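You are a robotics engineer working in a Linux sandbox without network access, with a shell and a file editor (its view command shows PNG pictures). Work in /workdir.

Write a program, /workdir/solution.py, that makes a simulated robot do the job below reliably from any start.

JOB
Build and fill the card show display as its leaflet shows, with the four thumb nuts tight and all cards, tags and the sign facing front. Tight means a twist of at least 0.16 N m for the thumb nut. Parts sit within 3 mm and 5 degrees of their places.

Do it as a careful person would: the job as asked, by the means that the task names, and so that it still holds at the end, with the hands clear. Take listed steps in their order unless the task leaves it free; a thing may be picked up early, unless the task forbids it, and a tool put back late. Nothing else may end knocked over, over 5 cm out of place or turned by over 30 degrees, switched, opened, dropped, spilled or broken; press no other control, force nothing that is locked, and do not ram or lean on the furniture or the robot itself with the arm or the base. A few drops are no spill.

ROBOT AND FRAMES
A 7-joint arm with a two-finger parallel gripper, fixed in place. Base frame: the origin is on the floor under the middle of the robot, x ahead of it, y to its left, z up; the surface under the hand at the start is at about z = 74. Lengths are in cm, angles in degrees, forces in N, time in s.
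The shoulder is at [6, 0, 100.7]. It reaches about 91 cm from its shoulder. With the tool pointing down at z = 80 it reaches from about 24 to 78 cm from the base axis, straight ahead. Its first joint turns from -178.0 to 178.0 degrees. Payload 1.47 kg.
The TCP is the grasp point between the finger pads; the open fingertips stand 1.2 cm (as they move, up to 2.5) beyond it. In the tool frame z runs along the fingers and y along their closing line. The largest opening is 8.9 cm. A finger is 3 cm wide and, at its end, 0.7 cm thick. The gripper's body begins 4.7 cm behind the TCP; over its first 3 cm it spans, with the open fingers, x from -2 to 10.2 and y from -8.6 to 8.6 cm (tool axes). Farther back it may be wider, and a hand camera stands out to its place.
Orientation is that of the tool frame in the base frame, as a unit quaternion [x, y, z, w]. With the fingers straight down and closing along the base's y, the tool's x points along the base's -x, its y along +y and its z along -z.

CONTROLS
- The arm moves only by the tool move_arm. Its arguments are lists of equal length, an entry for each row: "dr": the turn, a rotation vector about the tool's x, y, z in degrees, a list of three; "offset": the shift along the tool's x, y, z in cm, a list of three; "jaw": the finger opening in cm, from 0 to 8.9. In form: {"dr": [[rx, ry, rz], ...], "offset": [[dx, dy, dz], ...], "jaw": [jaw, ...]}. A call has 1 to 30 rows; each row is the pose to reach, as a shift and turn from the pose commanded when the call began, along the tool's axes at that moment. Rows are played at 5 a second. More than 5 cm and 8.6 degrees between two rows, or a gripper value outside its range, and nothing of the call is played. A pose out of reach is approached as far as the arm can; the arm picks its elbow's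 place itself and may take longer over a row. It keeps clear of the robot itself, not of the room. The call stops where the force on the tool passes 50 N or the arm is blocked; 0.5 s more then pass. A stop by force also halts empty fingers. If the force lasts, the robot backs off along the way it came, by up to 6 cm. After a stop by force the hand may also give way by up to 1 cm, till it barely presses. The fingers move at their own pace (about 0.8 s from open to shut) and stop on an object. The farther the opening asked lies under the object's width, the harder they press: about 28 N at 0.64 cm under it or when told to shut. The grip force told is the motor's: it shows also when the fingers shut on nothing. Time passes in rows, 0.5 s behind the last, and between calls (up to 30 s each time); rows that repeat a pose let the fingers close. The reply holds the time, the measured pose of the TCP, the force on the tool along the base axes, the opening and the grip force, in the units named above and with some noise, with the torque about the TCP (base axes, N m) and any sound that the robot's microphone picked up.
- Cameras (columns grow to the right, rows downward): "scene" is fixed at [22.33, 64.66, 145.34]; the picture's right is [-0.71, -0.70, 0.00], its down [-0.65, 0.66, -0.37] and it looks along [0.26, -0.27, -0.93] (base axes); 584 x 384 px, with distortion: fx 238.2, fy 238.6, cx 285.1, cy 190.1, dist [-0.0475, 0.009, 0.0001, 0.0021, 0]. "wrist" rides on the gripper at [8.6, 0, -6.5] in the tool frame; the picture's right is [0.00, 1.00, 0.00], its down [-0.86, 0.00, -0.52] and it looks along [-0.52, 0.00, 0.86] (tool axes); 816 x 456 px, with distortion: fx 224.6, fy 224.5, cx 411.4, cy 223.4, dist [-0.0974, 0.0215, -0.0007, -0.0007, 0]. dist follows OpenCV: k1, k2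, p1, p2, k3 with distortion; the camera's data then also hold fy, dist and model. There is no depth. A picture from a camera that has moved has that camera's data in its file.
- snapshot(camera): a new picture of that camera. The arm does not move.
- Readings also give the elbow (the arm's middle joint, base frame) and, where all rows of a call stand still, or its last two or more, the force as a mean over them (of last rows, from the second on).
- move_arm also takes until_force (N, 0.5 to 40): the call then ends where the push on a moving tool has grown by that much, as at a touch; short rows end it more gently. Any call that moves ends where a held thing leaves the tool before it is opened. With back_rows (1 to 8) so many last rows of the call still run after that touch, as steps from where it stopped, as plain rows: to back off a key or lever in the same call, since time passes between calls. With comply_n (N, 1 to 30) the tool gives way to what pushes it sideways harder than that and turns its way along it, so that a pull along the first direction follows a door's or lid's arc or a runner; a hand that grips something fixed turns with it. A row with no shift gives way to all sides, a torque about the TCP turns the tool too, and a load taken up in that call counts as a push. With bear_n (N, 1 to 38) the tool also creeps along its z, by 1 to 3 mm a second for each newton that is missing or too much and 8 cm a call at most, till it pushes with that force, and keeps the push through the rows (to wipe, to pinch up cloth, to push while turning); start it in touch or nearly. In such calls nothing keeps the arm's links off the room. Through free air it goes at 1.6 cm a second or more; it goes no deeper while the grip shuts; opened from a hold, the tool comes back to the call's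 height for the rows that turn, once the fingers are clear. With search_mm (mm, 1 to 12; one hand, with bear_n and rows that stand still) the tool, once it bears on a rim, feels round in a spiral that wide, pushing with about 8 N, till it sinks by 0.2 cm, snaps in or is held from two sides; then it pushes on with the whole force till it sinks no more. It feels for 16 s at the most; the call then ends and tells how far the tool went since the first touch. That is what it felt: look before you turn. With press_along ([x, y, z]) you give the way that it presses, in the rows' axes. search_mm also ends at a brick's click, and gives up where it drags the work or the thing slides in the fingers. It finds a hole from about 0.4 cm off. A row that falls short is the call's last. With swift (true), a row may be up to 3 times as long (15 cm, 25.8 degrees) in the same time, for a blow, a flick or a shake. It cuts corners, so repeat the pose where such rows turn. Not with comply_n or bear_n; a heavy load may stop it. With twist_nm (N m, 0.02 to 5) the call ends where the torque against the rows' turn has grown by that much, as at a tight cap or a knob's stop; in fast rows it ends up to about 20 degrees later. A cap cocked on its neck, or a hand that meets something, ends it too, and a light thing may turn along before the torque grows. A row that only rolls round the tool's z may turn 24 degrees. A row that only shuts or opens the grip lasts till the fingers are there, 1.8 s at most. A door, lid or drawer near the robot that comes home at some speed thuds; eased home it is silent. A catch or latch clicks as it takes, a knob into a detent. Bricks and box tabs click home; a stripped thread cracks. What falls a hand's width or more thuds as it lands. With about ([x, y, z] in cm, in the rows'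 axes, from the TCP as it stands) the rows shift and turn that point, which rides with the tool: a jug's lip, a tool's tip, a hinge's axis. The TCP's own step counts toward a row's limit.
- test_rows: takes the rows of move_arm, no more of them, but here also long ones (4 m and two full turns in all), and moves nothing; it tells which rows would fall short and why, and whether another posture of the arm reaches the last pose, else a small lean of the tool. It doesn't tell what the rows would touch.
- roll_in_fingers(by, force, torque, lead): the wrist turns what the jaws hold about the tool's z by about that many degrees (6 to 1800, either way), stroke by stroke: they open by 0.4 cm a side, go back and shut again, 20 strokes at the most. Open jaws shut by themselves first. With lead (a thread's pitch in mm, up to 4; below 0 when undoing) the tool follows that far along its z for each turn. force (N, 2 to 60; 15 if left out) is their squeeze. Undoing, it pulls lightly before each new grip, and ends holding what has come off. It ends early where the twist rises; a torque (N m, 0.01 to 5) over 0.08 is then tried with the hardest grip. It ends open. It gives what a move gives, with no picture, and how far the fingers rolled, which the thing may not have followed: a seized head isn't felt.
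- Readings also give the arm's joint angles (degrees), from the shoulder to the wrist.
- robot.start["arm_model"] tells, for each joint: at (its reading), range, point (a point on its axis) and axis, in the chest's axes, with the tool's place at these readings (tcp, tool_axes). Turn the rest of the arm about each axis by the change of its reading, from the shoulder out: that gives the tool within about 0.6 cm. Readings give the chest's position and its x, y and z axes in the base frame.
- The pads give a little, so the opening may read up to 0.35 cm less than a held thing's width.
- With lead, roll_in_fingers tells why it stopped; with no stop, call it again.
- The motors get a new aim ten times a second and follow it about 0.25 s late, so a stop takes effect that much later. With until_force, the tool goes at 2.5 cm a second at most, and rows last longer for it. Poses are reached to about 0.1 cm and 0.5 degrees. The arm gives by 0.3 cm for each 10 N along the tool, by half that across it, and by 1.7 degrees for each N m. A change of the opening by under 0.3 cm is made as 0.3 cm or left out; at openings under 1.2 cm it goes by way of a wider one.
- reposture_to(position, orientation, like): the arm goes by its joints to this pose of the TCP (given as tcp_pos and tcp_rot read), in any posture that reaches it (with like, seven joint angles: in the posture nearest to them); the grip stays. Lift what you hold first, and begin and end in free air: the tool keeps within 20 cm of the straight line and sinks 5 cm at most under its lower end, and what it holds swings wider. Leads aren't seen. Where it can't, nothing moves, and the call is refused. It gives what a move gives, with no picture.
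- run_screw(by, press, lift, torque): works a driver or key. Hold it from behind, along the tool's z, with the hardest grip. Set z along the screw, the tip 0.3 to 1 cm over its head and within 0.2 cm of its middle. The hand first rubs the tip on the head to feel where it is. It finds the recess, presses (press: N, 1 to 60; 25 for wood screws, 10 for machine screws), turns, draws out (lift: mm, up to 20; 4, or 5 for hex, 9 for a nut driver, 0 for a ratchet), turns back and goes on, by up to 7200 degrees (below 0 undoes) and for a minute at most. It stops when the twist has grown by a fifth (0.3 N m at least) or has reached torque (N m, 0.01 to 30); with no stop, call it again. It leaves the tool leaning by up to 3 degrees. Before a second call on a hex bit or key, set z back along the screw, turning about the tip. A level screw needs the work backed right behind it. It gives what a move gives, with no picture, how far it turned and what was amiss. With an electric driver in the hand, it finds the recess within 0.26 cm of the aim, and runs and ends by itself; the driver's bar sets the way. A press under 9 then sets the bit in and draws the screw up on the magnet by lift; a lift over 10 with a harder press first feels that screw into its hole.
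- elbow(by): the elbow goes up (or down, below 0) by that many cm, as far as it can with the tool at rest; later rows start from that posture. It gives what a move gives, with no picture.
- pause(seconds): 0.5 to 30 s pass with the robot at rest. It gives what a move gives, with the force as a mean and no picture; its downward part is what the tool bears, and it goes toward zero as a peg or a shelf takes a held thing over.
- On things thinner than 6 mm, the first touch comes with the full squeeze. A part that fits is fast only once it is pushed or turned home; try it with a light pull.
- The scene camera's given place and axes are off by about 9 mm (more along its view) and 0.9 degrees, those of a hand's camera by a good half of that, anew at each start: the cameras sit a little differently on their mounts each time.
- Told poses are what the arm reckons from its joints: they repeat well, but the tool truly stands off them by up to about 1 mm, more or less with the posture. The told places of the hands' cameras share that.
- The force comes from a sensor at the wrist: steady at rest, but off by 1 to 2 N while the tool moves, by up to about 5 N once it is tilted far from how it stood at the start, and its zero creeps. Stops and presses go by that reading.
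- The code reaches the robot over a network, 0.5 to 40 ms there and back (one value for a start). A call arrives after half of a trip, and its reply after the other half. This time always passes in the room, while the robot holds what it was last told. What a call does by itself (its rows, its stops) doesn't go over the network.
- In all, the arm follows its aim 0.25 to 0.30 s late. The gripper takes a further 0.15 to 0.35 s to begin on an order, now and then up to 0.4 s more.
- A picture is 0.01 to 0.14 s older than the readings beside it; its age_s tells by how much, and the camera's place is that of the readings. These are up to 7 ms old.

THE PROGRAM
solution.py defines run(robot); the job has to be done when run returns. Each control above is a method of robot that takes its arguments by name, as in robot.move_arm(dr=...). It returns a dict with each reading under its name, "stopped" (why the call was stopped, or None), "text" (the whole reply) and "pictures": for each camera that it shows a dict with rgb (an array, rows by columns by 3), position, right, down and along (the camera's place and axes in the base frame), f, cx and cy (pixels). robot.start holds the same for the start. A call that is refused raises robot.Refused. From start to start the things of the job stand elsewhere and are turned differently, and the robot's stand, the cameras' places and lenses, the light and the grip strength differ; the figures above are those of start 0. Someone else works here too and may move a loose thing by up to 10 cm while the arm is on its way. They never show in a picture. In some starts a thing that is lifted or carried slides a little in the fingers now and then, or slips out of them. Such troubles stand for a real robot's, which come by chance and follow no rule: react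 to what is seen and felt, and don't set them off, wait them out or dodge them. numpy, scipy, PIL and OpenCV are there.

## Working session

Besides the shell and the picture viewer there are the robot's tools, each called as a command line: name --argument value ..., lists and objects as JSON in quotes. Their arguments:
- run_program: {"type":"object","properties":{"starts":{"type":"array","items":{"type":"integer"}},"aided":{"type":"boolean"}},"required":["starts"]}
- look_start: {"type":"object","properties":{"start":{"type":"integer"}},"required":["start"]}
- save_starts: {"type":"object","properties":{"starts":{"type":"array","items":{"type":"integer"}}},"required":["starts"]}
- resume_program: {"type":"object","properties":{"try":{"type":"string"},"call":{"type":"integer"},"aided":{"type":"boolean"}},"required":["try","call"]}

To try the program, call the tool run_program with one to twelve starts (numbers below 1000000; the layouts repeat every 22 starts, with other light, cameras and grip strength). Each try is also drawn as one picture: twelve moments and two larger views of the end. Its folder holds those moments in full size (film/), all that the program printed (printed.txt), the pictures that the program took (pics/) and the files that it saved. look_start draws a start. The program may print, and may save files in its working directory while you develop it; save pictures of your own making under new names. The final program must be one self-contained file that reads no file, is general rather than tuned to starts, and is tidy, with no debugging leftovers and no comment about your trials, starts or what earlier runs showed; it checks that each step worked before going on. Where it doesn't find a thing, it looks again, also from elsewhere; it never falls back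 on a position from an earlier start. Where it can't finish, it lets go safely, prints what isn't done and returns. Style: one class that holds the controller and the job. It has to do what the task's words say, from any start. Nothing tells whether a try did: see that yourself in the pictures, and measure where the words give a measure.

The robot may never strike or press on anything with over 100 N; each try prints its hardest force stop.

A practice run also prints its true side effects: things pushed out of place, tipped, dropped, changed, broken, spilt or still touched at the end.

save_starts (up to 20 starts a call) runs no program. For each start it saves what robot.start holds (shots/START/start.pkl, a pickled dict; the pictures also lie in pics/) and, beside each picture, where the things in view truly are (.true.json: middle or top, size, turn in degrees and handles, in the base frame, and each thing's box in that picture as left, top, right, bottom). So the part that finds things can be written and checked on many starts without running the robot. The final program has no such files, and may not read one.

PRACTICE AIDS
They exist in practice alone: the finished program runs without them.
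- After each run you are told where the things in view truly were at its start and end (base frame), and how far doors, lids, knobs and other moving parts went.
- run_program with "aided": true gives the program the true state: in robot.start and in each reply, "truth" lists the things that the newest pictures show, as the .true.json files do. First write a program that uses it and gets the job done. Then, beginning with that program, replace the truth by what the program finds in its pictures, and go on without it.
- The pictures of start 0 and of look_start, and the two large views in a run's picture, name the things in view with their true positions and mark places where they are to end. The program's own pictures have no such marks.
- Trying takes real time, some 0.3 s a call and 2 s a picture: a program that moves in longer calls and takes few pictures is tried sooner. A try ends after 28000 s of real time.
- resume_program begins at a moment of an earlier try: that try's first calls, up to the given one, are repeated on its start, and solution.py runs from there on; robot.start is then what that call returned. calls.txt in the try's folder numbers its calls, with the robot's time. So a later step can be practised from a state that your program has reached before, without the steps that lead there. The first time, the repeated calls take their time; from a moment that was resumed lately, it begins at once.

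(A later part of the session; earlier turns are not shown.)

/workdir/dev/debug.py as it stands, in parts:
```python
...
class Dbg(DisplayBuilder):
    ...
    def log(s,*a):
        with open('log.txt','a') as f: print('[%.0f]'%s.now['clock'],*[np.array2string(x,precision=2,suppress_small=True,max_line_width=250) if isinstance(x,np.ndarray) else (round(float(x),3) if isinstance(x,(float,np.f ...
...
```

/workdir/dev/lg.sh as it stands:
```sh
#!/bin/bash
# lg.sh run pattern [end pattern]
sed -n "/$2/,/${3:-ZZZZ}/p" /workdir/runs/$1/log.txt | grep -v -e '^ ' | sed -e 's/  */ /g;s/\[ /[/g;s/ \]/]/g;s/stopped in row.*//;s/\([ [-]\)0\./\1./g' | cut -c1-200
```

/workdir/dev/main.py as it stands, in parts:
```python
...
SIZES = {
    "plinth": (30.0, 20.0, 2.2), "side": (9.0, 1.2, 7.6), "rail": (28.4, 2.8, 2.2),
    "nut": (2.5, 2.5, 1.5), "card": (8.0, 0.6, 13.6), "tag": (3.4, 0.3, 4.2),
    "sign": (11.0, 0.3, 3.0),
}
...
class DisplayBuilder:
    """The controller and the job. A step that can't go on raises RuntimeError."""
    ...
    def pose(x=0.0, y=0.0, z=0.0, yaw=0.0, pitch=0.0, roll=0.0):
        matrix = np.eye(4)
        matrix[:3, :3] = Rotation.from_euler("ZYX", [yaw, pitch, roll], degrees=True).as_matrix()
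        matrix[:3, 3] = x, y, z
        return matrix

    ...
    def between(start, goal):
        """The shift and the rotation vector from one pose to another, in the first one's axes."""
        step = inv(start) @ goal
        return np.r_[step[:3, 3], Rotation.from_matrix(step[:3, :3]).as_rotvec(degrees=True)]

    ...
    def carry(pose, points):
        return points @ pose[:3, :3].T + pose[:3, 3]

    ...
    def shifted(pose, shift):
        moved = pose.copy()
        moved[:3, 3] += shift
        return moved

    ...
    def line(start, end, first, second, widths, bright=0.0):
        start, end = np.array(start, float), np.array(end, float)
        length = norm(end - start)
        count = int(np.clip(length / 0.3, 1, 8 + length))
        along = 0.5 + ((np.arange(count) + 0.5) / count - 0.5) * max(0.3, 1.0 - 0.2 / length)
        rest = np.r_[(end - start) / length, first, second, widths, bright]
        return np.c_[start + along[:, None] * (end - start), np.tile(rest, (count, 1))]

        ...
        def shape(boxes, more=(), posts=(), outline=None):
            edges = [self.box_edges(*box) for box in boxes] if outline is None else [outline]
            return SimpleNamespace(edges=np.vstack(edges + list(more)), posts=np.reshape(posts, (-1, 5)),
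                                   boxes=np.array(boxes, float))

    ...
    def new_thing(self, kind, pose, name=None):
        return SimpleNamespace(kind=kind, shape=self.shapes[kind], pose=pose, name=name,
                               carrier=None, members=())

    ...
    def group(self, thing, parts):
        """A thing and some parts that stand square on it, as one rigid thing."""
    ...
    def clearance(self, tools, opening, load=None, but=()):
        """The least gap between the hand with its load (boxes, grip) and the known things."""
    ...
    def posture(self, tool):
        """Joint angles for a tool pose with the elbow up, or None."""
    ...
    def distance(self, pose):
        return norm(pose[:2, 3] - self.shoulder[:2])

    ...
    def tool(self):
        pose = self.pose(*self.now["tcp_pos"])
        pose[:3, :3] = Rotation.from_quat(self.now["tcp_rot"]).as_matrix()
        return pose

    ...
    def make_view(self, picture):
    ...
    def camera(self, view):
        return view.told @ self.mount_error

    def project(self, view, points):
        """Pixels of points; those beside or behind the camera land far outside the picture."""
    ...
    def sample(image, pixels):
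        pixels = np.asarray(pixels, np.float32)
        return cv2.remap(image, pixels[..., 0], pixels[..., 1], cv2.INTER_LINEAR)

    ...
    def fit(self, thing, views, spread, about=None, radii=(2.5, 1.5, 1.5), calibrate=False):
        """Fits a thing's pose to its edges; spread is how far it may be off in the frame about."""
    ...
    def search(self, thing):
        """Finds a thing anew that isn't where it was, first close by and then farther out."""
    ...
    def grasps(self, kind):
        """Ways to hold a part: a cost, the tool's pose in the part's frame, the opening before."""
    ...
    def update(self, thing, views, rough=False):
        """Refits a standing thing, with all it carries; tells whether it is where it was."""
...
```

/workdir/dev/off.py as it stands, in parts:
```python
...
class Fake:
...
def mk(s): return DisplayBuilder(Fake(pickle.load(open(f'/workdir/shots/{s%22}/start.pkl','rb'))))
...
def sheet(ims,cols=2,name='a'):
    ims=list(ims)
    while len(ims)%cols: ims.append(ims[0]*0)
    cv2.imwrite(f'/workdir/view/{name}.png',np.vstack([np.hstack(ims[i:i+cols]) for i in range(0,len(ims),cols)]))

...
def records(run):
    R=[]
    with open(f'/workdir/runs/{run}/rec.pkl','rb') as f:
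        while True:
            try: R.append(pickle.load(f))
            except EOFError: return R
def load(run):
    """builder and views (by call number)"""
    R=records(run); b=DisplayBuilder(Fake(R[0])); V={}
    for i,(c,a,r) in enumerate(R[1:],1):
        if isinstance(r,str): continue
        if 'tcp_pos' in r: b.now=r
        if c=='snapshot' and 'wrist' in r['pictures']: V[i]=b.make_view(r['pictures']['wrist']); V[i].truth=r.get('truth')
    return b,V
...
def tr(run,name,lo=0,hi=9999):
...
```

```bash
cd /workdir && cat > dev/hov.py <<'E'
from off import *
import glob,re
def vec(s): return np.array(re.search(r'\[([^\]]*)\]',s).group(1).split(),float)
def collect(pat):
    out=[]
    for d in sorted(glob.glob('/workdir/runs/%s*'%pat)):
        run=d.split('/')[-1]; R=records(run); b=DisplayBuilder(Fake(R[0])); last=None; snaps=[]
        for i,(c,a,r) in enumerate(R[1:],1):
            if isinstance(r,str): continue
            if 'tcp_pos' in r: b.now=r
            if c=='snapshot' and r.get('held') and 'wrist' in r['pictures']:
                v=b.make_view(r['pictures']['wrist']); v.kind,v.name,v.grip=r['held']; v.err=r['mount_error']; v.clock=b.now['clock']; v.run=run; v.call=i; snaps.append(v)
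        rim=0;taps=0
        for l in open(d+'/log.txt'):
            m=re.match(r'\[(\d+)\] +(\w+) (.*)',l)
            if not m: continue
            t=int(m.group(1))
            if m.group(2)=='STEP': rim=0; taps=0
            if m.group(2)=='rim': rim=float(m.group(3).split()[0])
            if m.group(2)=='tap': taps+=1
            if m.group(2)=='home' or (m.group(2)=='FAIL' and 'into its seat' in l):
                v=[s for s in snaps if s.clock<t][-2:]; v[1].high=v[0]; v=v[1]; v.home=vec(m.group(3)) if m.group(2)=='home' else np.full(6,np.nan); v.rim=rim; v.taps=taps
                if not any(v is o for o in out): out.append(v)
    return out
if __name__=='__main__':
    V=collect(sys.argv[1]); pickle.dump(V,open('/workdir/dev/hov.pkl','wb')); print(len(V))
E
cd dev; python3 hov.py 015; cat > h2.py <<'E'
from off import *
V=pickle.load(open('hov.pkl','rb')); b=mk(0)
rows=[]
for v in V:
    b.mount_error=v.err; part=b.new_thing(v.kind,None); b.things=[part]; v.held=part
    g=inv(v.tool)@b.shifted(v.tool@v.grip,-(v.rim+.04 if abs(v.rim)>.15 else 0)*Z); v.grip=g
    part.pose=P=v.tool@g
    s=b.fit(part,[v],(1e-3,.1,1e-3,.3,1e-3,.3),radii=(2.5,1.5,1.5)); d=b.between(P,part.pose)
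    rows.append((v.kind,v.run[-3:],v.taps,s,d[1],v.home[1],v.home[0],v.rim,np.sign(g[1,1])))
for k in ('side','rail','tag','sign','card'):
    r=[x for x in rows if x[0]==k]; A=np.array([x[2:] for x in r],float); A=A[~np.isnan(A[:,3])]
    print(k,len(A),'taps',A[:,0].astype(int),'\n   y seen (tool) mean %.3f sd %.3f; home y tool mean %.3f sd %.3f; sum sd %.3f corr %.2f'%((A[:,2]*A[:,6]).mean(),A[:,2].std(),(A[:,3]*A[:,6]).mean(),A[:,3].std(),(A[:,2]+A[:,3]).std(),np.corrcoef(A[:,2],A[:,3])[0,1]),'home x mean %.3f sd %.3f'%((A[:,4]*A[:,6]).mean(),A[:,4].std()),'rim',np.round(A[:,5],2))
for run in sorted({x[1] for x in rows}):
    A=np.array([x[2:] for x in rows if x[1]==run],float); print(run,'seen',A[:,2]*A[:,6],'\n    home',A[:,3]*A[:,6])
E
python3 h2.py
```

```text
78
side 15 taps [ 1 10 16  1  3  1  1  1  1  4  3  3  1  1  1] 
   y seen (tool) mean -0.004 sd 0.045; home y tool mean -0.001 sd 0.049; sum sd 0.051 corr -0.41 home x mean 0.031 sd 0.130 rim [-0.05 -0.03  0.32  0.02 -0.09 -0.07 -0.07 -0.11 -0.07 -0.05 -0.06 -0.1  -0.03 -0.08 -0.07]
rail 12 taps [ 1 21  3  3  5 14  1  1  1  1  2  1] 
   y seen (tool) mean 0.001 sd 0.058; home y tool mean 0.030 sd 0.081; sum sd 0.093 corr -0.14 home x mean -0.007 sd 0.108 rim [0. 0. 0. 0. 0. 0. 0. 0. 0. 0. 0. 0.]
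tag 15 taps [ 3  1  4  1  1  2  1  1  1  1  1  1  2  1 10] 
   y seen (tool) mean 0.019 sd 0.043; home y tool mean -0.018 sd 0.035; sum sd 0.041 corr -0.46 home x mean 0.003 sd 0.083 rim [ 0.02  0.59  0.23 -0.07 -0.07 -0.03 -0.1  -0.01 -0.05 -0.08 -0.1  -0.14 -0.09 -0.09 -0.08]
sign 5 taps [1 2 1 1 1] 
   y seen (tool) mean 0.016 sd 0.029; home y tool mean -0.008 sd 0.031; sum sd 0.026 corr -0.63 home x mean -0.006 sd 0.054 rim [-0.14  0.05  0.05 -0.23 -0.23]
card 30 taps [1 1 1 1 2 2 2 2 6 1 1 1 1 2 1 1 2 1 1 1 1 2 1 1 1 2 1 2 1 1] 
   y seen (tool) mean 0.011 sd 0.051; home y tool mean -0.009 sd 0.044; sum sd 0.058 corr -0.24 home x mean 0.014 sd 0.053 rim [ 0.    0.43  0.16 -0.    0.09  0.05  0.09 -0.01 -0.06  0.04  0.02  0.02  0.04  0.12  0.01 -0.    0.22 -0.09 -0.08  0.11  0.01 -0.12  0.04 -0.24 -0.11 -0.05  0.23  0.23  0.27  0.35]
100 seen [-0.01 -0.05 -0.06 -0.02  0.11  0.1   0.08  0.07 -0.04  0.09 -0.01 -0.02 -0.07] 
    home [-0.11 -0.01 -0.06  0.2  -0.06 -0.   -0.06 -0.05 -0.03 -0.01  0.01 -0.02  0.  ]
101 seen [ 0.04  0.02  0.12  0.09 -0.02 -0.   -0.03  0.    0.08  0.07  0.11  0.04  0.08] 
    home [-0.03  0.04  0.05  0.01  0.04  0.01  0.02  0.04 -0.1  -0.08  0.05 -0.11   nan]
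102 seen [0.09] 
    home [-0.08]
103 seen [-0.07 -0.04] 
    home [ 0.05 -0.04]
104 seen [ 0.04  0.05 -0.    0.03  0.04 -0.01  0.02  0.02  0.   -0.03 -0.02 -0.03  0.05  0.01  0.03  0.  ] 
    home [-0.06  0.    0.09 -0.1  -0.02 -0.03 -0.07  0.   -0.05 -0.04 -0.03 -0.01 -0.   -0.03  0.03 -0.03]
105 seen [-0.05  0.03 -0.07 -0.09] 
    home [ 0.08  0.02  0.13 -0.01]
106 seen [-0.04 -0.05 -0.01  0.   -0.03 -0.02 -0.01 -0.   -0.   -0.05 -0.02 -0.13  0.07  0.02 -0.04] 
    home [-0.    0.06  0.05  0.02  0.02 -0.07 -0.02 -0.03 -0.06  0.    0.03  0.02 -0.    0.08  0.04]
107 seen [-0.05  0.02 -0.01  0.03  0.02 -0.01  0.04 -0.01  0.06  0.    0.08  0.03  0.03  0.01] 
    home [ 0.02  0.04 -0.   -0.02 -0.01  0.02 -0.04  0.   -0.05  0.03  0.01  0.01  0.03  0.03]
```

```bash
cd /workdir && f() { dev/lg.sh $1 "STEP $2" "placed" | awk '/tap/{sub(/.*tap /,""); split($0,a,"] "); gsub(/ /,"",a[1]); sub(/\[.*/,"",a[1]); split(a[2],c," "); printf "%s%s ", a[1], c[1]; next} {print}' | grep -v -e gripped -e STEP -e own | cut -c1-${3:-420}; }; f 015_start100 "right side"; f 015_start100 "upper rail";  f 015_start101 "lower rail" | tail -4; f 015_start104 "lower rail"| tail -4; f 015_start104 "upper rail"; grep -h "update.*side" runs/015_start10[014]/log.txt | sed 's/  */ /g'
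```

```text
[134] pick None [2.7 -. 6.89] .0 2.8
[140] align kit tray .848 [.02 .19 .04 -.01 .05 -.09]
[149] lifted 1.18 [-.6 -.2 -1.1] [.03 -.09 .] T:-.0 .0 .0 tilt 0
[156] watch .717 [-.19 .02 -.05 .07 -.03 -.01] T:-.1 -.1 .1 tilt 0
[156] align plinth .889 [-.12 -.01 . -.09 .16 -.24]
[158] watch .617 [-.15 .02 -.1 .1 .05 -.02] T:-.1 .0 .0 tilt 0
[158] align plinth .853 [.01 .01 .02 .06 .09 -.09]
[165] rim -.027 [-.2 -.2 .1] [.04 -.03 .]
(0.0,.0)-.038 (0.12,.0)-.108 (-.12,.0).013 (0.0,.1)-.011 (0.0,-.1)-.017 (0.12,.1)-.102 (0.12,-.1)-.034 (-.12,.1)-.047 (-.12,-.1)-.032 (0.24,.0)-.517 [243] home [.26 .01 .02 -.28 -.14 -.19] [-.4 -.3 .5] [.01 -.04 .]
[250] update right side .765 [.07 . -.01 .02 -. -.07]
[250] placed T:0.1 .0 .1 tilt 0
[331] pick None [. . 2.93] .0 4.4
[335] update rail .899 [-.01 .03 .08 1.3 .1 -.05]
[342] lifted 2.81 [-.5 -.3 -1.4] [.05 -.06 -.01] T:0.0 .0 -.0 tilt 11 !!
[349] watch .74 [-.05 -.02 .24 .01 .21 .03] T:-.0 -.0 -.3 tilt 0
[349] align plinth .967 [.02 -.03 .01 .07 .01 -.02]
[352] watch .812 [-.05 -.02 .34 .01 -.03 .04] T:-.0 .0 -.4 tilt 0
[352] align plinth .95 [-.01 .01 -.01 -.04 .05 -.]
(0.0,.0)-.507 [364] home [.05 -.01 .37 .1 -.07 .17] [-.6 -1.3 2.5] [.02 .11 .06]
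(0.12,.0)-.557 [382] home [.12 .05 .35 .1 -.07 -.06] [-.7 -.2 .1] [.06 -.22 .]
(-.12,.0)-.597 [399] home [-.03 .02 .37 .21 -.08 .05] [-.6 -.4 .4] [-.03 -.05 -.01]
(0.0,.1)-.468 [411] home [.03 .11 2.41 .13 -.65 .17] [-2. -.3 .3] [.01 -.29 .]
(0.0,-.1)-.547 [427] home [-.02 -.11 .31 .08 2.25 .05] [-.5 .4 1.1] [.02 -.12 -.02]
(0.12,.1)-.438 [439] home [.08 .09 2.42 .02 -.64 .05] [-1.2 -.6 .5] [.04 -.19 .02]
(0.12,-.1)-.557 [456] home [.04 -.14 .28 -.26 3.11 .05] [-.7 . .7] [.06 -.14 .]
(-.12,.1)-.518 [468] home [-.08 .07 2.24 .13 -.65 -.17] [-.2 -1. .] [.09 -.11 -.05]
(-.12,-.1)-.527 [484] home [-.14 -.08 .26 .13 2.59 .05] [-.1 . 1.] [.03 -.14 .]
(0.24,.0)-.468 [496] home [.21 .02 2.48 -.11 -.73 .17] [-1.3 .1 1.] [-.02 -.14 .03]
(-.24,.0)-.537 [509] home [-.19 .05 2.05 .36 -1.49 -.06] [-.2 -.3 .5] [.08 -.14 .05]
(0.0,.2)-.507 [519] home [.01 .14 2.34 -.06 -.39 .17] [-.2 -1. .1] [.05 -.09 .06]
(0.0,-.2)-.587 [534] home [-.01 -.17 .22 -.36 2.43 .17] [.1 . 1.7] [.05 .04 .05]
(0.24,.1)-.438 [547] home [.19 .12 2.46 .11 -.76 .05] [-1.6 -.6 1.3] [.03 -.23 .01]
(0.24,-.1)-.517 [557] home [.22 -.05 2.46 .02 -.64 .17] [-.9 -.3 .5] [.04 -.08 .02]
(-.24,.1)-.557 [567] home [-.19 .13 2.11 .08 -.99 .17] [.2 -.5 .5] [.06 -.17 .03]
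(-.24,-.1)-.568 [579] home [-.2 -.1 2.03 -.06 -1.2 .05] [.1 -.1 -.2] [.05 -.08 .01]
(0.12,.2)-.557 [590] home [.11 .18 2.4 -.21 .21 .05] [-.5 -.9 .] [.01 -.08 .15]
(0.12,-.2)-.567 [606] home [.01 -.1 .22 .22 3.27 .52] [-.3 1.4 .5] [-.03 -.08 -.18]
(-.12,.2)-.488 [621] home [-.1 .19 2.18 .03 -1.33 .28] [-.1 -.3 -.2] [.11 -.12 .04]
(-.12,-.2)-.537 [638] home [-.09 -.2 .17 .18 2.12 .17] [. 1. .2] [.09 -.06 -.2]
[644] update upper rail .841 [.06 .17 .03 . .02 -.16]
[644] placed T:0.0 .0 -.0 tilt 0
(0.12,.0)-.534 [358] home [.12 .02 2.21 -.04 .04 .19] [.3 .2 -1.6] [-.05 .05 .]
(-.12,.0)-.594 [375] home [-.12 -.05 -.13 -.18 .25 .45] [-.4 .1 1.3] [-.03 .01 -.01]
[381] update lower rail .938 [.17 .12 .02 -. .01 -.17]
[381] placed T:0.1 -.3 -.0 tilt 0
[249] align plinth .865 [.02 -.01 .03 -.02 -.09 .01]
(0.0,.0)-.193 (0.12,.0)-.033 (-.12,.0)-.223 (0.0,.1)-.043 (0.0,-.1)-.563 [289] home [.04 -.09 -.04 .29 .22 .09] [-.3 -.3 .1] [.08 -.06 .01]
[295] update lower rail .928 [.08 -.08 -.04 -. -.02 .05]
[295] placed T:-.0 -.0 .0 tilt 0
[702] pick None [. . 2.93] .0 4.4
[708] update rail .967 [-.03 -.1 -.04 -1.55 .02 -.04]
[717] lifted 2.79 [.6 .1 -.7] [-.01 .09 .] T:-.0 -.0 .0 tilt 7 !!
[725] watch .673 [-.05 .03 -.02 -. .06 .09] T:0.1 .0 .0 tilt 1
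[725] align plinth .836 [.13 .01 -.04 .44 -.04 -.08]
[727] watch .675 [-.04 .04 -.08 -. .1 .11] T:0.0 -.1 .1 tilt 1
[727] align plinth .789 [-.04 .01 .11 .16 -.15 .04]
(0.0,.0)-.191 (0.12,.0)-.131 (-.12,.0)-.471 [756] home [-.1 .01 1.98 .11 .47 -.21] [1.1 .6 1.4] [-.1 .15 .02]
(0.0,.1).229 (0.0,-.1).409 (0.12,.1).169 (0.12,-.1).259 (-.12,.1)-.041 (-.12,-.1)-.271 [800] home [-.21 -.05 2.86 .22 .07 .05] [.1 -.6 .3] [-.02 .04 -.04]
(0.24,.0)-.142 (-.24,.0)-.501 [823] home [-.15 .23 .67 .21 -1.01 .15] [.7 . -1.] [.03 .06 .]
(0.0,.2)-.071 (0.0,-.2)-.101 (0.24,.1)-.491 [860] home [.25 .1 -.1 .04 .26 -.1] [.8 .9 .7] [.03 .01 .]
[866] update upper rail .862 [.32 .14 -.05 -. -.02 .02]
[866] placed T:0.0 .0 -.0 tilt 0
[134] update left side 0.479 [-0.02 -0.04 -0. 0. -0. 1.73]
[250] update right side 0.765 [ 0.07 0. -0.01 0.02 -0. -0.07]
[267] update left side 0.559 [-0.02 0.1 0. -0.03 -0. -0.44]
[314] update right side 0.692 [ 0.03 0.06 0. -0.06 -0. -0.65]
[170] update left side 0.667 [ 0.23 0.03 -0. 0.02 0.01 -0.6 ]
[225] update right side 0.731 [ 0.26 -0.01 0. -0.01 0.01 -0.6 ]
```

```bash
cd /workdir/dev && cat > h3.py <<'E'
from off import *
V=pickle.load(open('hov.pkl','rb')); b=mk(0)
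def prep(v,useRim=True):
    b.mount_error=v.err; part=b.new_thing(v.kind,None); b.things=[part]; v.held=part
    if not hasattr(v,'g0'): v.g0=v.grip
    v.grip=inv(v.tool)@b.shifted(v.tool@v.g0,-(v.rim+.05)*useRim*(v.kind!='rail')*Z); part.pose=v.tool@v.grip
    return part
def cross(kind):
    L,T,H=SIZES[kind]; s=b.shapes[kind]; e=s.edges[np.abs(s.edges[:,4])>.9]
    pts=np.unique(np.round(np.c_[e[:,0],e[:,2:]],3),axis=0)
    return SimpleNamespace(edges=np.vstack([np.c_[pts[:,0],np.full(len(pts),y),pts[:,1:]] for y in np.linspace(-.25,.25,5)*T]),boxes=s.boxes,posts=s.posts[:0])
if __name__=='__main__':
  res={}
  for v in V:
    if np.isnan(v.home[0]): v.home[0]=.38
    part=prep(v); P=part.pose; out=[]
    b.fit(part,[v],(.3,.1,.03,.3,.3,.3)); out.append(b.between(P,part.pose)[0]); 
    part.pose=P; b.fit(part,[v],(1e-3,.1,1e-3,.3,1e-3,.3)); Q=part.pose
    if v.kind!='rail':
      part.shape=cross(v.kind)
      for pitch in (1e-3,.4):
        part.pose=Q
        b.fit(part,[v],(.3,1e-3,.04,1e-3,pitch,1e-3),about=Q@b.pose(z=SIZES[v.kind][2]-1.5),radii=(4,2.5,2)); out.append(b.between(P,part.pose)[0])
    sg=np.sign(v.grip[1,1])
    res.setdefault(v.kind,[]).append(np.array([-v.home[0]]+out)*sg)
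  for k,A in res.items():
    A=np.array(A); print(k,'sd home %.3f'%A[:,0].std(),[('bias %.2f sd %.3f'%((A[:,i]-A[:,0]).mean(),(A[:,i]-A[:,0]).std())) for i in range(1,A.shape[1])])
    print(np.round(A.T*100).astype(int))
E
python3 h3.py
```

```text
side sd home 0.134 ['bias 0.06 sd 0.094', 'bias 0.09 sd 0.067', 'bias 0.03 sd 0.077']
[[ -7  26 -37   0 -11   4  -7  -5   0   6 -17 -11   8   3   1]
 [  2  23 -10  14 -16   9  -1  -8   3  -3   4  -4  15   3  14]
 [  1  32 -21  13 -17   9   1   3   4  26   5  -4  14   9  15]
 [ -2  20 -22  13 -20   8 -15  -7   3  14 -23  -4  14  -1  14]]
rail sd home 0.108 ['bias 0.02 sd 0.101']
[[  8  -9 -12 -13   4  25  -1  -6   8   4 -10  10]
 [  4   7   4   0  -5  12   1   0  -1  -1   4   8]]
tag sd home 0.083 ['bias 0.10 sd 0.091', 'bias 0.09 sd 0.078', 'bias 0.08 sd 0.075']
[[-12  -6  -1   1  -3  13  -1  -1   0  -5  -5  -7   5  -5  23]
 [ 14  10   9   7  11  21  -6  12  -1   6   8   6  18  14  12]
 [  9   7   5  10  12  20  -5   9   3   8   7   4  17  15  13]
 [  8   6   4   9  10  19  -3  12   0   6   6   4  16  14  13]]
sign sd home 0.054 ['bias 0.03 sd 0.025', 'bias 0.02 sd 0.015', 'bias 0.04 sd 0.020']
[[-3  7  4 -8  3]
 [-3  7  9 -2  4]
 [-2  7  7 -3  6]
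 [-1  9  9 -1  5]]
card sd home 0.082 ['bias -0.02 sd 0.112', 'bias 0.03 sd 0.145', 'bias 0.03 sd 0.162']
[[  3  -9   4  -5   2  -6 -10   1  13 -38   1  -6  -5   0   1   0  -5   8  -3   1   0   0  -4  -4  -2  -5  -9  -2  -9   3   4]
 [ -3 -17 -22 -21   1  -1   4   1   2 -23 -11   6  10   4   5  10   7   3  -6 -10  -5   5  -4  -2  -6 -13  -4 -20  -1 -17 -16]
 [ -3  17   9   4   3   4   4  -6  16   0  16  11  10   2   6  10   6   4  -5  -8  11   3  -2  -3  -7 -33  -6   4  10 -18 -34]
 [ -3  17  15   4   7  12  15   3  18   0  24  10  11   2   3 -30   5   6  -8  -8  12   3  -2  -4  -6 -34  -5   3   0 -18 -34]]
```

```bash
cd /workdir/dev && cat > h4.py <<'E'
from h3 import *
ims=[]
kind=sys.argv[1]; sel=[int(a) for a in sys.argv[2:]]
for n,v in enumerate([v for v in V if v.kind==kind]):
    if n not in sel: continue
    if np.isnan(v.home[0]): v.home[0]=.38
    part=prep(v); P=part.pose@b.pose(-v.home[0]); L,T,H=SIZES[kind]
    C=b.carry(P,np.array([[sx*L/2,0,z] for sx in(-1,1) for z in(0,H)])); uv=b.project(v,C)
    k=2.2; x0,y0=411-25,60
    im=cv2.warpAffine(np.clip(255*(v.image[...,::-1]/255)**.7,0,255).astype(np.uint8),np.array([[k,0,-k*x0],[0,k,-k*y0]],float),(120,760),flags=cv2.INTER_CUBIC)
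    for u in uv:
        p=np.round((u-[x0,y0])*k).astype(int); cv2.line(im,(0,int(p[1])),(25,int(p[1])),(0,255,255),1); cv2.line(im,(95,int(p[1])),(120,int(p[1])),(0,255,255),1)
    cv2.putText(im,'%d %.2f'%(n,v.rim),(2,14),0,.45,(255,255,255),1); ims.append(im)
sheet(ims,len(ims))
E
python3 h4.py card 1 2 3 9 10 11 15 17 25 27 28 29 30
```

```text
(no output)
```

View /workdir/view/a.png

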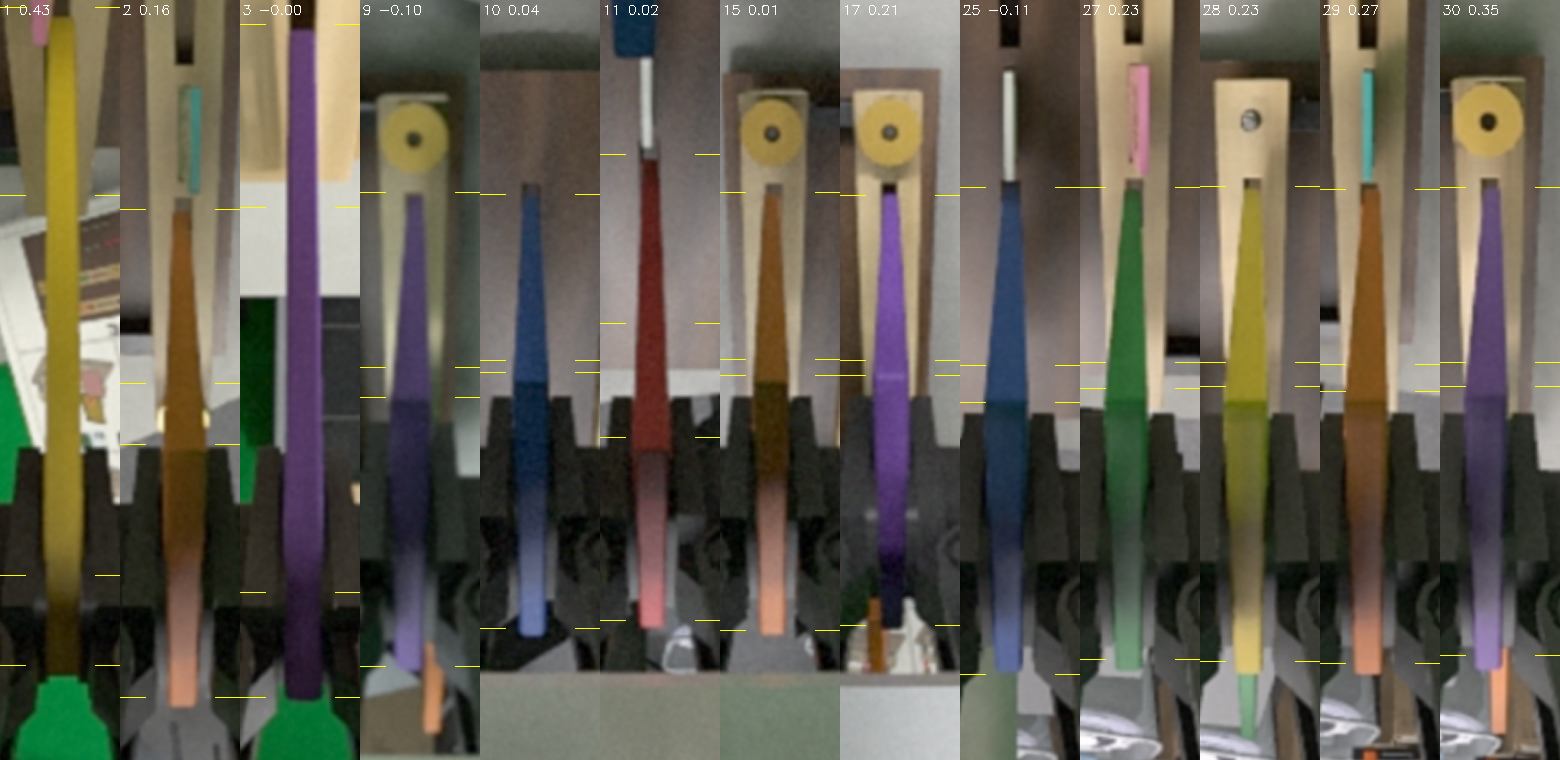

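```bash
cd /workdir/dev && cat > h5.py <<'E'
from h3 import *
def end_shift(self,views,reach=1.5):
    part=self.held; pose=views[-1].tool@self.grip
    eye=self.carry(inv(pose),self.camera(views[-1])[:3,3]); side=np.sign(eye[0])
    corners=part.shape.edges[np.abs(part.shape.edges[:,4])>.9][:,:3]*[1,0,1]
    corner=corners[np.argmax(side*(corners[:,0]-eye[0])/(eye[2]-corners[:,2]))]
    shifts=np.arange(-reach,reach+.01,.02)
    local=corner+shifts[:,None,None]*X+np.linspace(-.3,.3,5)[:,None]*SIZES[part.kind][1]*Y
    S=[]
    for v in views:
        uv=self.project(v,self.carry(v.tool@self.grip,local))
        prof=self.sample(v.image,uv).mean(1); 
        k=max(1,int(round(1.0/norm(uv[len(uv)//2+1,2]-uv[len(uv)//2,2]))))
        s=np.zeros(len(shifts)); s[k:-k]=norm(prof[2*k:]-prof[:-2*k],axis=1); S.append(s)
    m=np.minimum(*S)**.5*np.maximum(*S)**.15*np.exp(-.5*(shifts/reach)**2)
    i=m.argmax(); far=np.abs(shifts-shifts[i])>.3
    return shifts[i]*side,np.minimum(*S)[i],m[far].max()/m[i],corner[2],side
res={}
for v in V:
    if v.kind=='rail': continue
    if np.isnan(v.home[0]): v.home[0]=.38
    part=prep(v,abs(v.rim)>.4); b.held=part; b.grip=v.grip
    s,c,amb,z,side=end_shift(b,[v.high,v])
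    res.setdefault(v.kind,[]).append((-v.home[0]*side*100,s*side*side*100 if 0 else s*100,c,amb*10,z))
for k,A in res.items():
    A=np.array(A); d=A[:,1]-A[:,0]; print(k,'median %.0f mad %.1f'%(np.median(d),1.48*np.median(abs(d-np.median(d))))); print(np.round(A.T).astype(int))
E
python3 h5.py
```

```text
side median 0 mad 8.9
[[  7 -26  37   0  11  -4   7   5   0  -6  17  11  -8  -3  -1]
 [  6 -22  44  -6  18 -54  10   6   0 -66  20   0 -16   0 -12]
 [ 21  10   7  12  21  36  14  12  25   9  16  32  55  17  12]
 [  3   5   6   4   2   5   6   6   2   4   5   2   1   5   6]
 [  0   0   0   0   0   0   0   0   0   0   0   0   0   0   0]]
tag median -11 mad 5.9
[[ 12   6   1  -1   3 -13   1   1   0   5   5   7  -5   5 -23]
 [ -4  -8  10  -8 -12 -16   0  -8   2  -8  -6  -8 -16 -14 -12]
 [ 38  67 126  38  42  87  73  21  15  50  82 125  93 137 159]
 [  3   8   4   7   8   4   2   8   4   7   7   3   4   3   2]
 [  0   0   0   0   0   0   0   0   0   0   0   0   0   0   0]]
sign median -3 mad 5.9
[[  3  -7  -4   8  -3]
 [  0  -6  -4  -4 -10]
 [119  95  44 114 150]
 [  2   3   4   5   3]
 [  0   0   0   0   0]]
card median -0 mad 7.4
[[  -3    9   -4    5   -2    6   10   -1  -13   38   -1    6    5    0   -1    0    5   -8    3   -1    0    0    4    4    2    5    9    2    9   -3   -4]
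 [   0   24   -6  -48   -2    6   -2   14 -128   40   -6   -6   -6   -2   -2   -6   -8    2    4    4    2   -6    4    6    4   16    2   -2   10    4  118]
 [  17    7   19    3   27    9    9   25    6   11   11   45   37   60   67   16   31   35   16   28   17   53   44   31   44   18   25   22   25   19   23]
 [   5    9    5    8    4    4    8    7   10    8    6    3    4    2    3    6    2    7    4    3    6    2    3    4    4    4    4    5    4    4   10]
 [   0   14    0   14    0    0    0    0   14    0    0    0    0    0    0    0    0    0    0    0    0    0    0    0    0    0    0    0    0    0    0]]
```

```bash
cd /workdir && grep -h -e ' stud ' -e ' search ' runs/015*/log.txt | sed 's/chest.*//;s/  */ /g;s/\[ /[/g' | awk '{printf "%s %s %s %s; ", $2,$3,$4,$5} END{print ""}'; grep -h -e ' tight ' -e ' roll ' runs/015_start104/log.txt | sed 's/  */ /g;s/stopped in row//;s/the commanded.*one//' | cut -c1-230 | head -9; cd dev; python3 - <<'E'
from off import *
tr('015_start103','rail',90,110)
import __main__
s=DisplayBuilder.__new__(DisplayBuilder); s.__dict__.update(pickle.load(open('/workdir/runs/015_start107/state_fail2.pkl','rb')))
for t in s.things:
    if t.kind in('nut','rail','kit tray'): print(t.kind,t.name,t.pose[:3,3],s.distance(t.pose),[ (round(float(s.clearance([t.pose@g],o,but=[t])[0]),1),s.posture(t.pose@g) is not None) for c,g,o in s.grasps('nut')[::12]] if t.kind=='nut' else '')
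print([(t['centre']) for t in records('015_start107')[5][2].get('truth',[]) if 'nut' in t['name']])
E
cd ..; dev/lg.sh 015_start107 "station" "STEP left" | tail -12 | cut -c1-150
```

```text
stud [0.01 0.03 1.07; search [-0.34 0.06 0.4; stud [0.02 -0.02 0.96; search [0.23 -0.11 0.46; stud [-0.05 0.04 0.5; search [0.07 0.29 0.56; stud [0.07 -0.1 1.08; search [-0.34 0.15 0.61; stud [0.05 -0.05 0.82; stud [-0.01 -0.07 0.96; search [-0.26 -0.12 0.26; stud [-0.02 -0.04 0.73; search [-0.06 -0.08 0.58; stud [-0.02 -0.05 0.68; search [-0.27 0.4 0.53; stud [0.02 -0.04 0.8; search [-0.2 -0.25 0.32; stud [0.05 -0.06 1.04; search [0.08 -0.1 1.03; FAIL upper left nut; stud [-0.04 -0.02 0.56; stud [-0.05 0.01 0.6; stud [0.03 -0.02 0.37; stud [-0.02 0.02 0.58; search [-0.01 -0.1 0.14; 
[402] roll ['', 'fingers rolled: 1140.0', 'strokes: 7'] [ -0.29 -0.04 0.04 0.62 -0.36 119.22] [ 45.1 0.4 33.7 140.9 -0.3 39.6 154.8]
[463] roll ['', 'fingers rolled: 900.0', 'strokes: 6'] [ -0.31 -0.01 -0.19 -0.35 -0.49 118.65] [ 41.1 0.1 37.6 141.8 0.3 38.1 154.8]
[490] roll ['', 'fingers rolled: 147.0', 'strokes: 3', 'stopped: the twist at the wrist rose to the torque asked for'] [ -0.34 -0.02 -0.2 0.82 0.45 -172.22] [ 40.4 -0.2 38.2 142.2 0.8 37.7 85.2]
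[492] tight True  2: the torque grew by the amount asked;  [0.3 0.1 0. ] [ 0. 0.07 -0.22]
[607] roll ['', 'fingers rolled: 1170.0', 'strokes: 7'] [-0.16 -0. 0.36 -0.2 0.92 90.51] [ 77.8 37.4 -18.5 88.8 12.4 55.9 175.4]
[668] roll ['', 'fingers rolled: 900.0', 'strokes: 6'] [-0.02 -0.07 0.27 -0.12 0.28 89.75] [ 77.8 37.8 -18.8 88.3 13.5 56.2 175.4]
[693] roll ['', 'fingers rolled: 123.0', 'strokes: 3', 'stopped: the twist at the wrist rose to the torque asked for'] [ -0.02 -0.04 0.07 -0.28 -0.21 -170.04] [62.1 36.5 1.4 88.4 -1.3 55.1 84.1]
[696] tight True  2: the torque grew by the amount asked;  [0.2 0.2 0.5] [ 0. 0.14 -0.25]
[974] roll ['', 'fingers rolled: 1150.0', 'strokes: 7'] [ -0.22 0.38 0.25 -0.14 0.24 110.68] [ 50.6 2.8 34.4 130.7 -2.4 47. 155.8]
90 move_arm 184.2 [25.59, 45.94, 81.47] [([67.2, 11.3, 76.0], 42.0, 0), ([68.1, 4.0, 76.0], -133.0, 0)]
95 move_arm 195.5 [67.07, 11.44, 82.49] [([69.9, 12.9, 76.0], 42.0, 0), ([68.1, 4.0, 76.0], -133.0, 0)]
99 move_arm 199.7 [68.95, 12.21, 78.6] [([69.9, 12.9, 76.0], 42.0, 0), ([68.2, 4.0, 76.0], -133.0, 0)]
kit tray kit tray [ 45.06 -31.18  73.88] 49.98224731822608 
rail None [ 45.18 -35.29  74.81] 52.73240526333215 
rail lower rail [44.58 -5.18 78.4 ] 38.93114718829822 
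nut None [ 54.52 -22.53  74.9 ] 53.498240741684505 [(0.5, True), (0.5, True), (0.5, True), (0.5, True)]
nut x [ 41.4  -22.7   74.87] 42.05756438215833 [(0.5, True), (0.5, True), (0.5, True), (0.5, True)]
nut None [ 50.93 -26.31  74.91] 52.07067038998083 [(-0.7, True), (-0.2, True), (-0.7, True), (-0.2, True)]
nut None [ 35.01 -22.76  74.9 ] 36.878217461237135 [(0.5, True), (0.5, True), (0.5, True), (-0.7, True)]
[[34.9, -22.9, 75.6]]
[64] colours ['teal tag', 'white tag', 'pink tag']
[79] align kit tray .818 [-.23 -.54 -.16 -.06 .14 -.04]
[79] loose rail [.96 .96 .96 .95 .95 .95 .72 .71 .69 .63 .58 .28]
[79] rail .961 [4.17 .01 .97 -.21 -.47 90.01] [45.18 -35.29 74.81]
[79] rail .953 [19.48 -.72 .13 .85 -.6 -107.73] [44.65 -50.6 73.93]
[79] loose nut [.79 .78 .77 .76 .75 .74 .72 .66 .66 .62 .59 .56]
[79] nut .794 [-8.47 9.51 1.04 -.06 -.15 89.28] [54.52 -22.53 74.9]
[79] nut .766 [-8.48 -3.53 1.01 -.06 -.15 89.28] [41.49 -22.68 74.88]
[79] nut .75 [-10.29 2.88 1.02 -.06 -.15 89.28] [47.87 -20.8 74.89]
[79] nut .717 [-8.48 -10. 1.02 -.06 -.15 89.28] [35.01 -22.76 74.9]
[79] SAVED explored call 36
[79] STEP left side [4.1 8.7 -44.4 108.3 16.9 62. -73.8]
```

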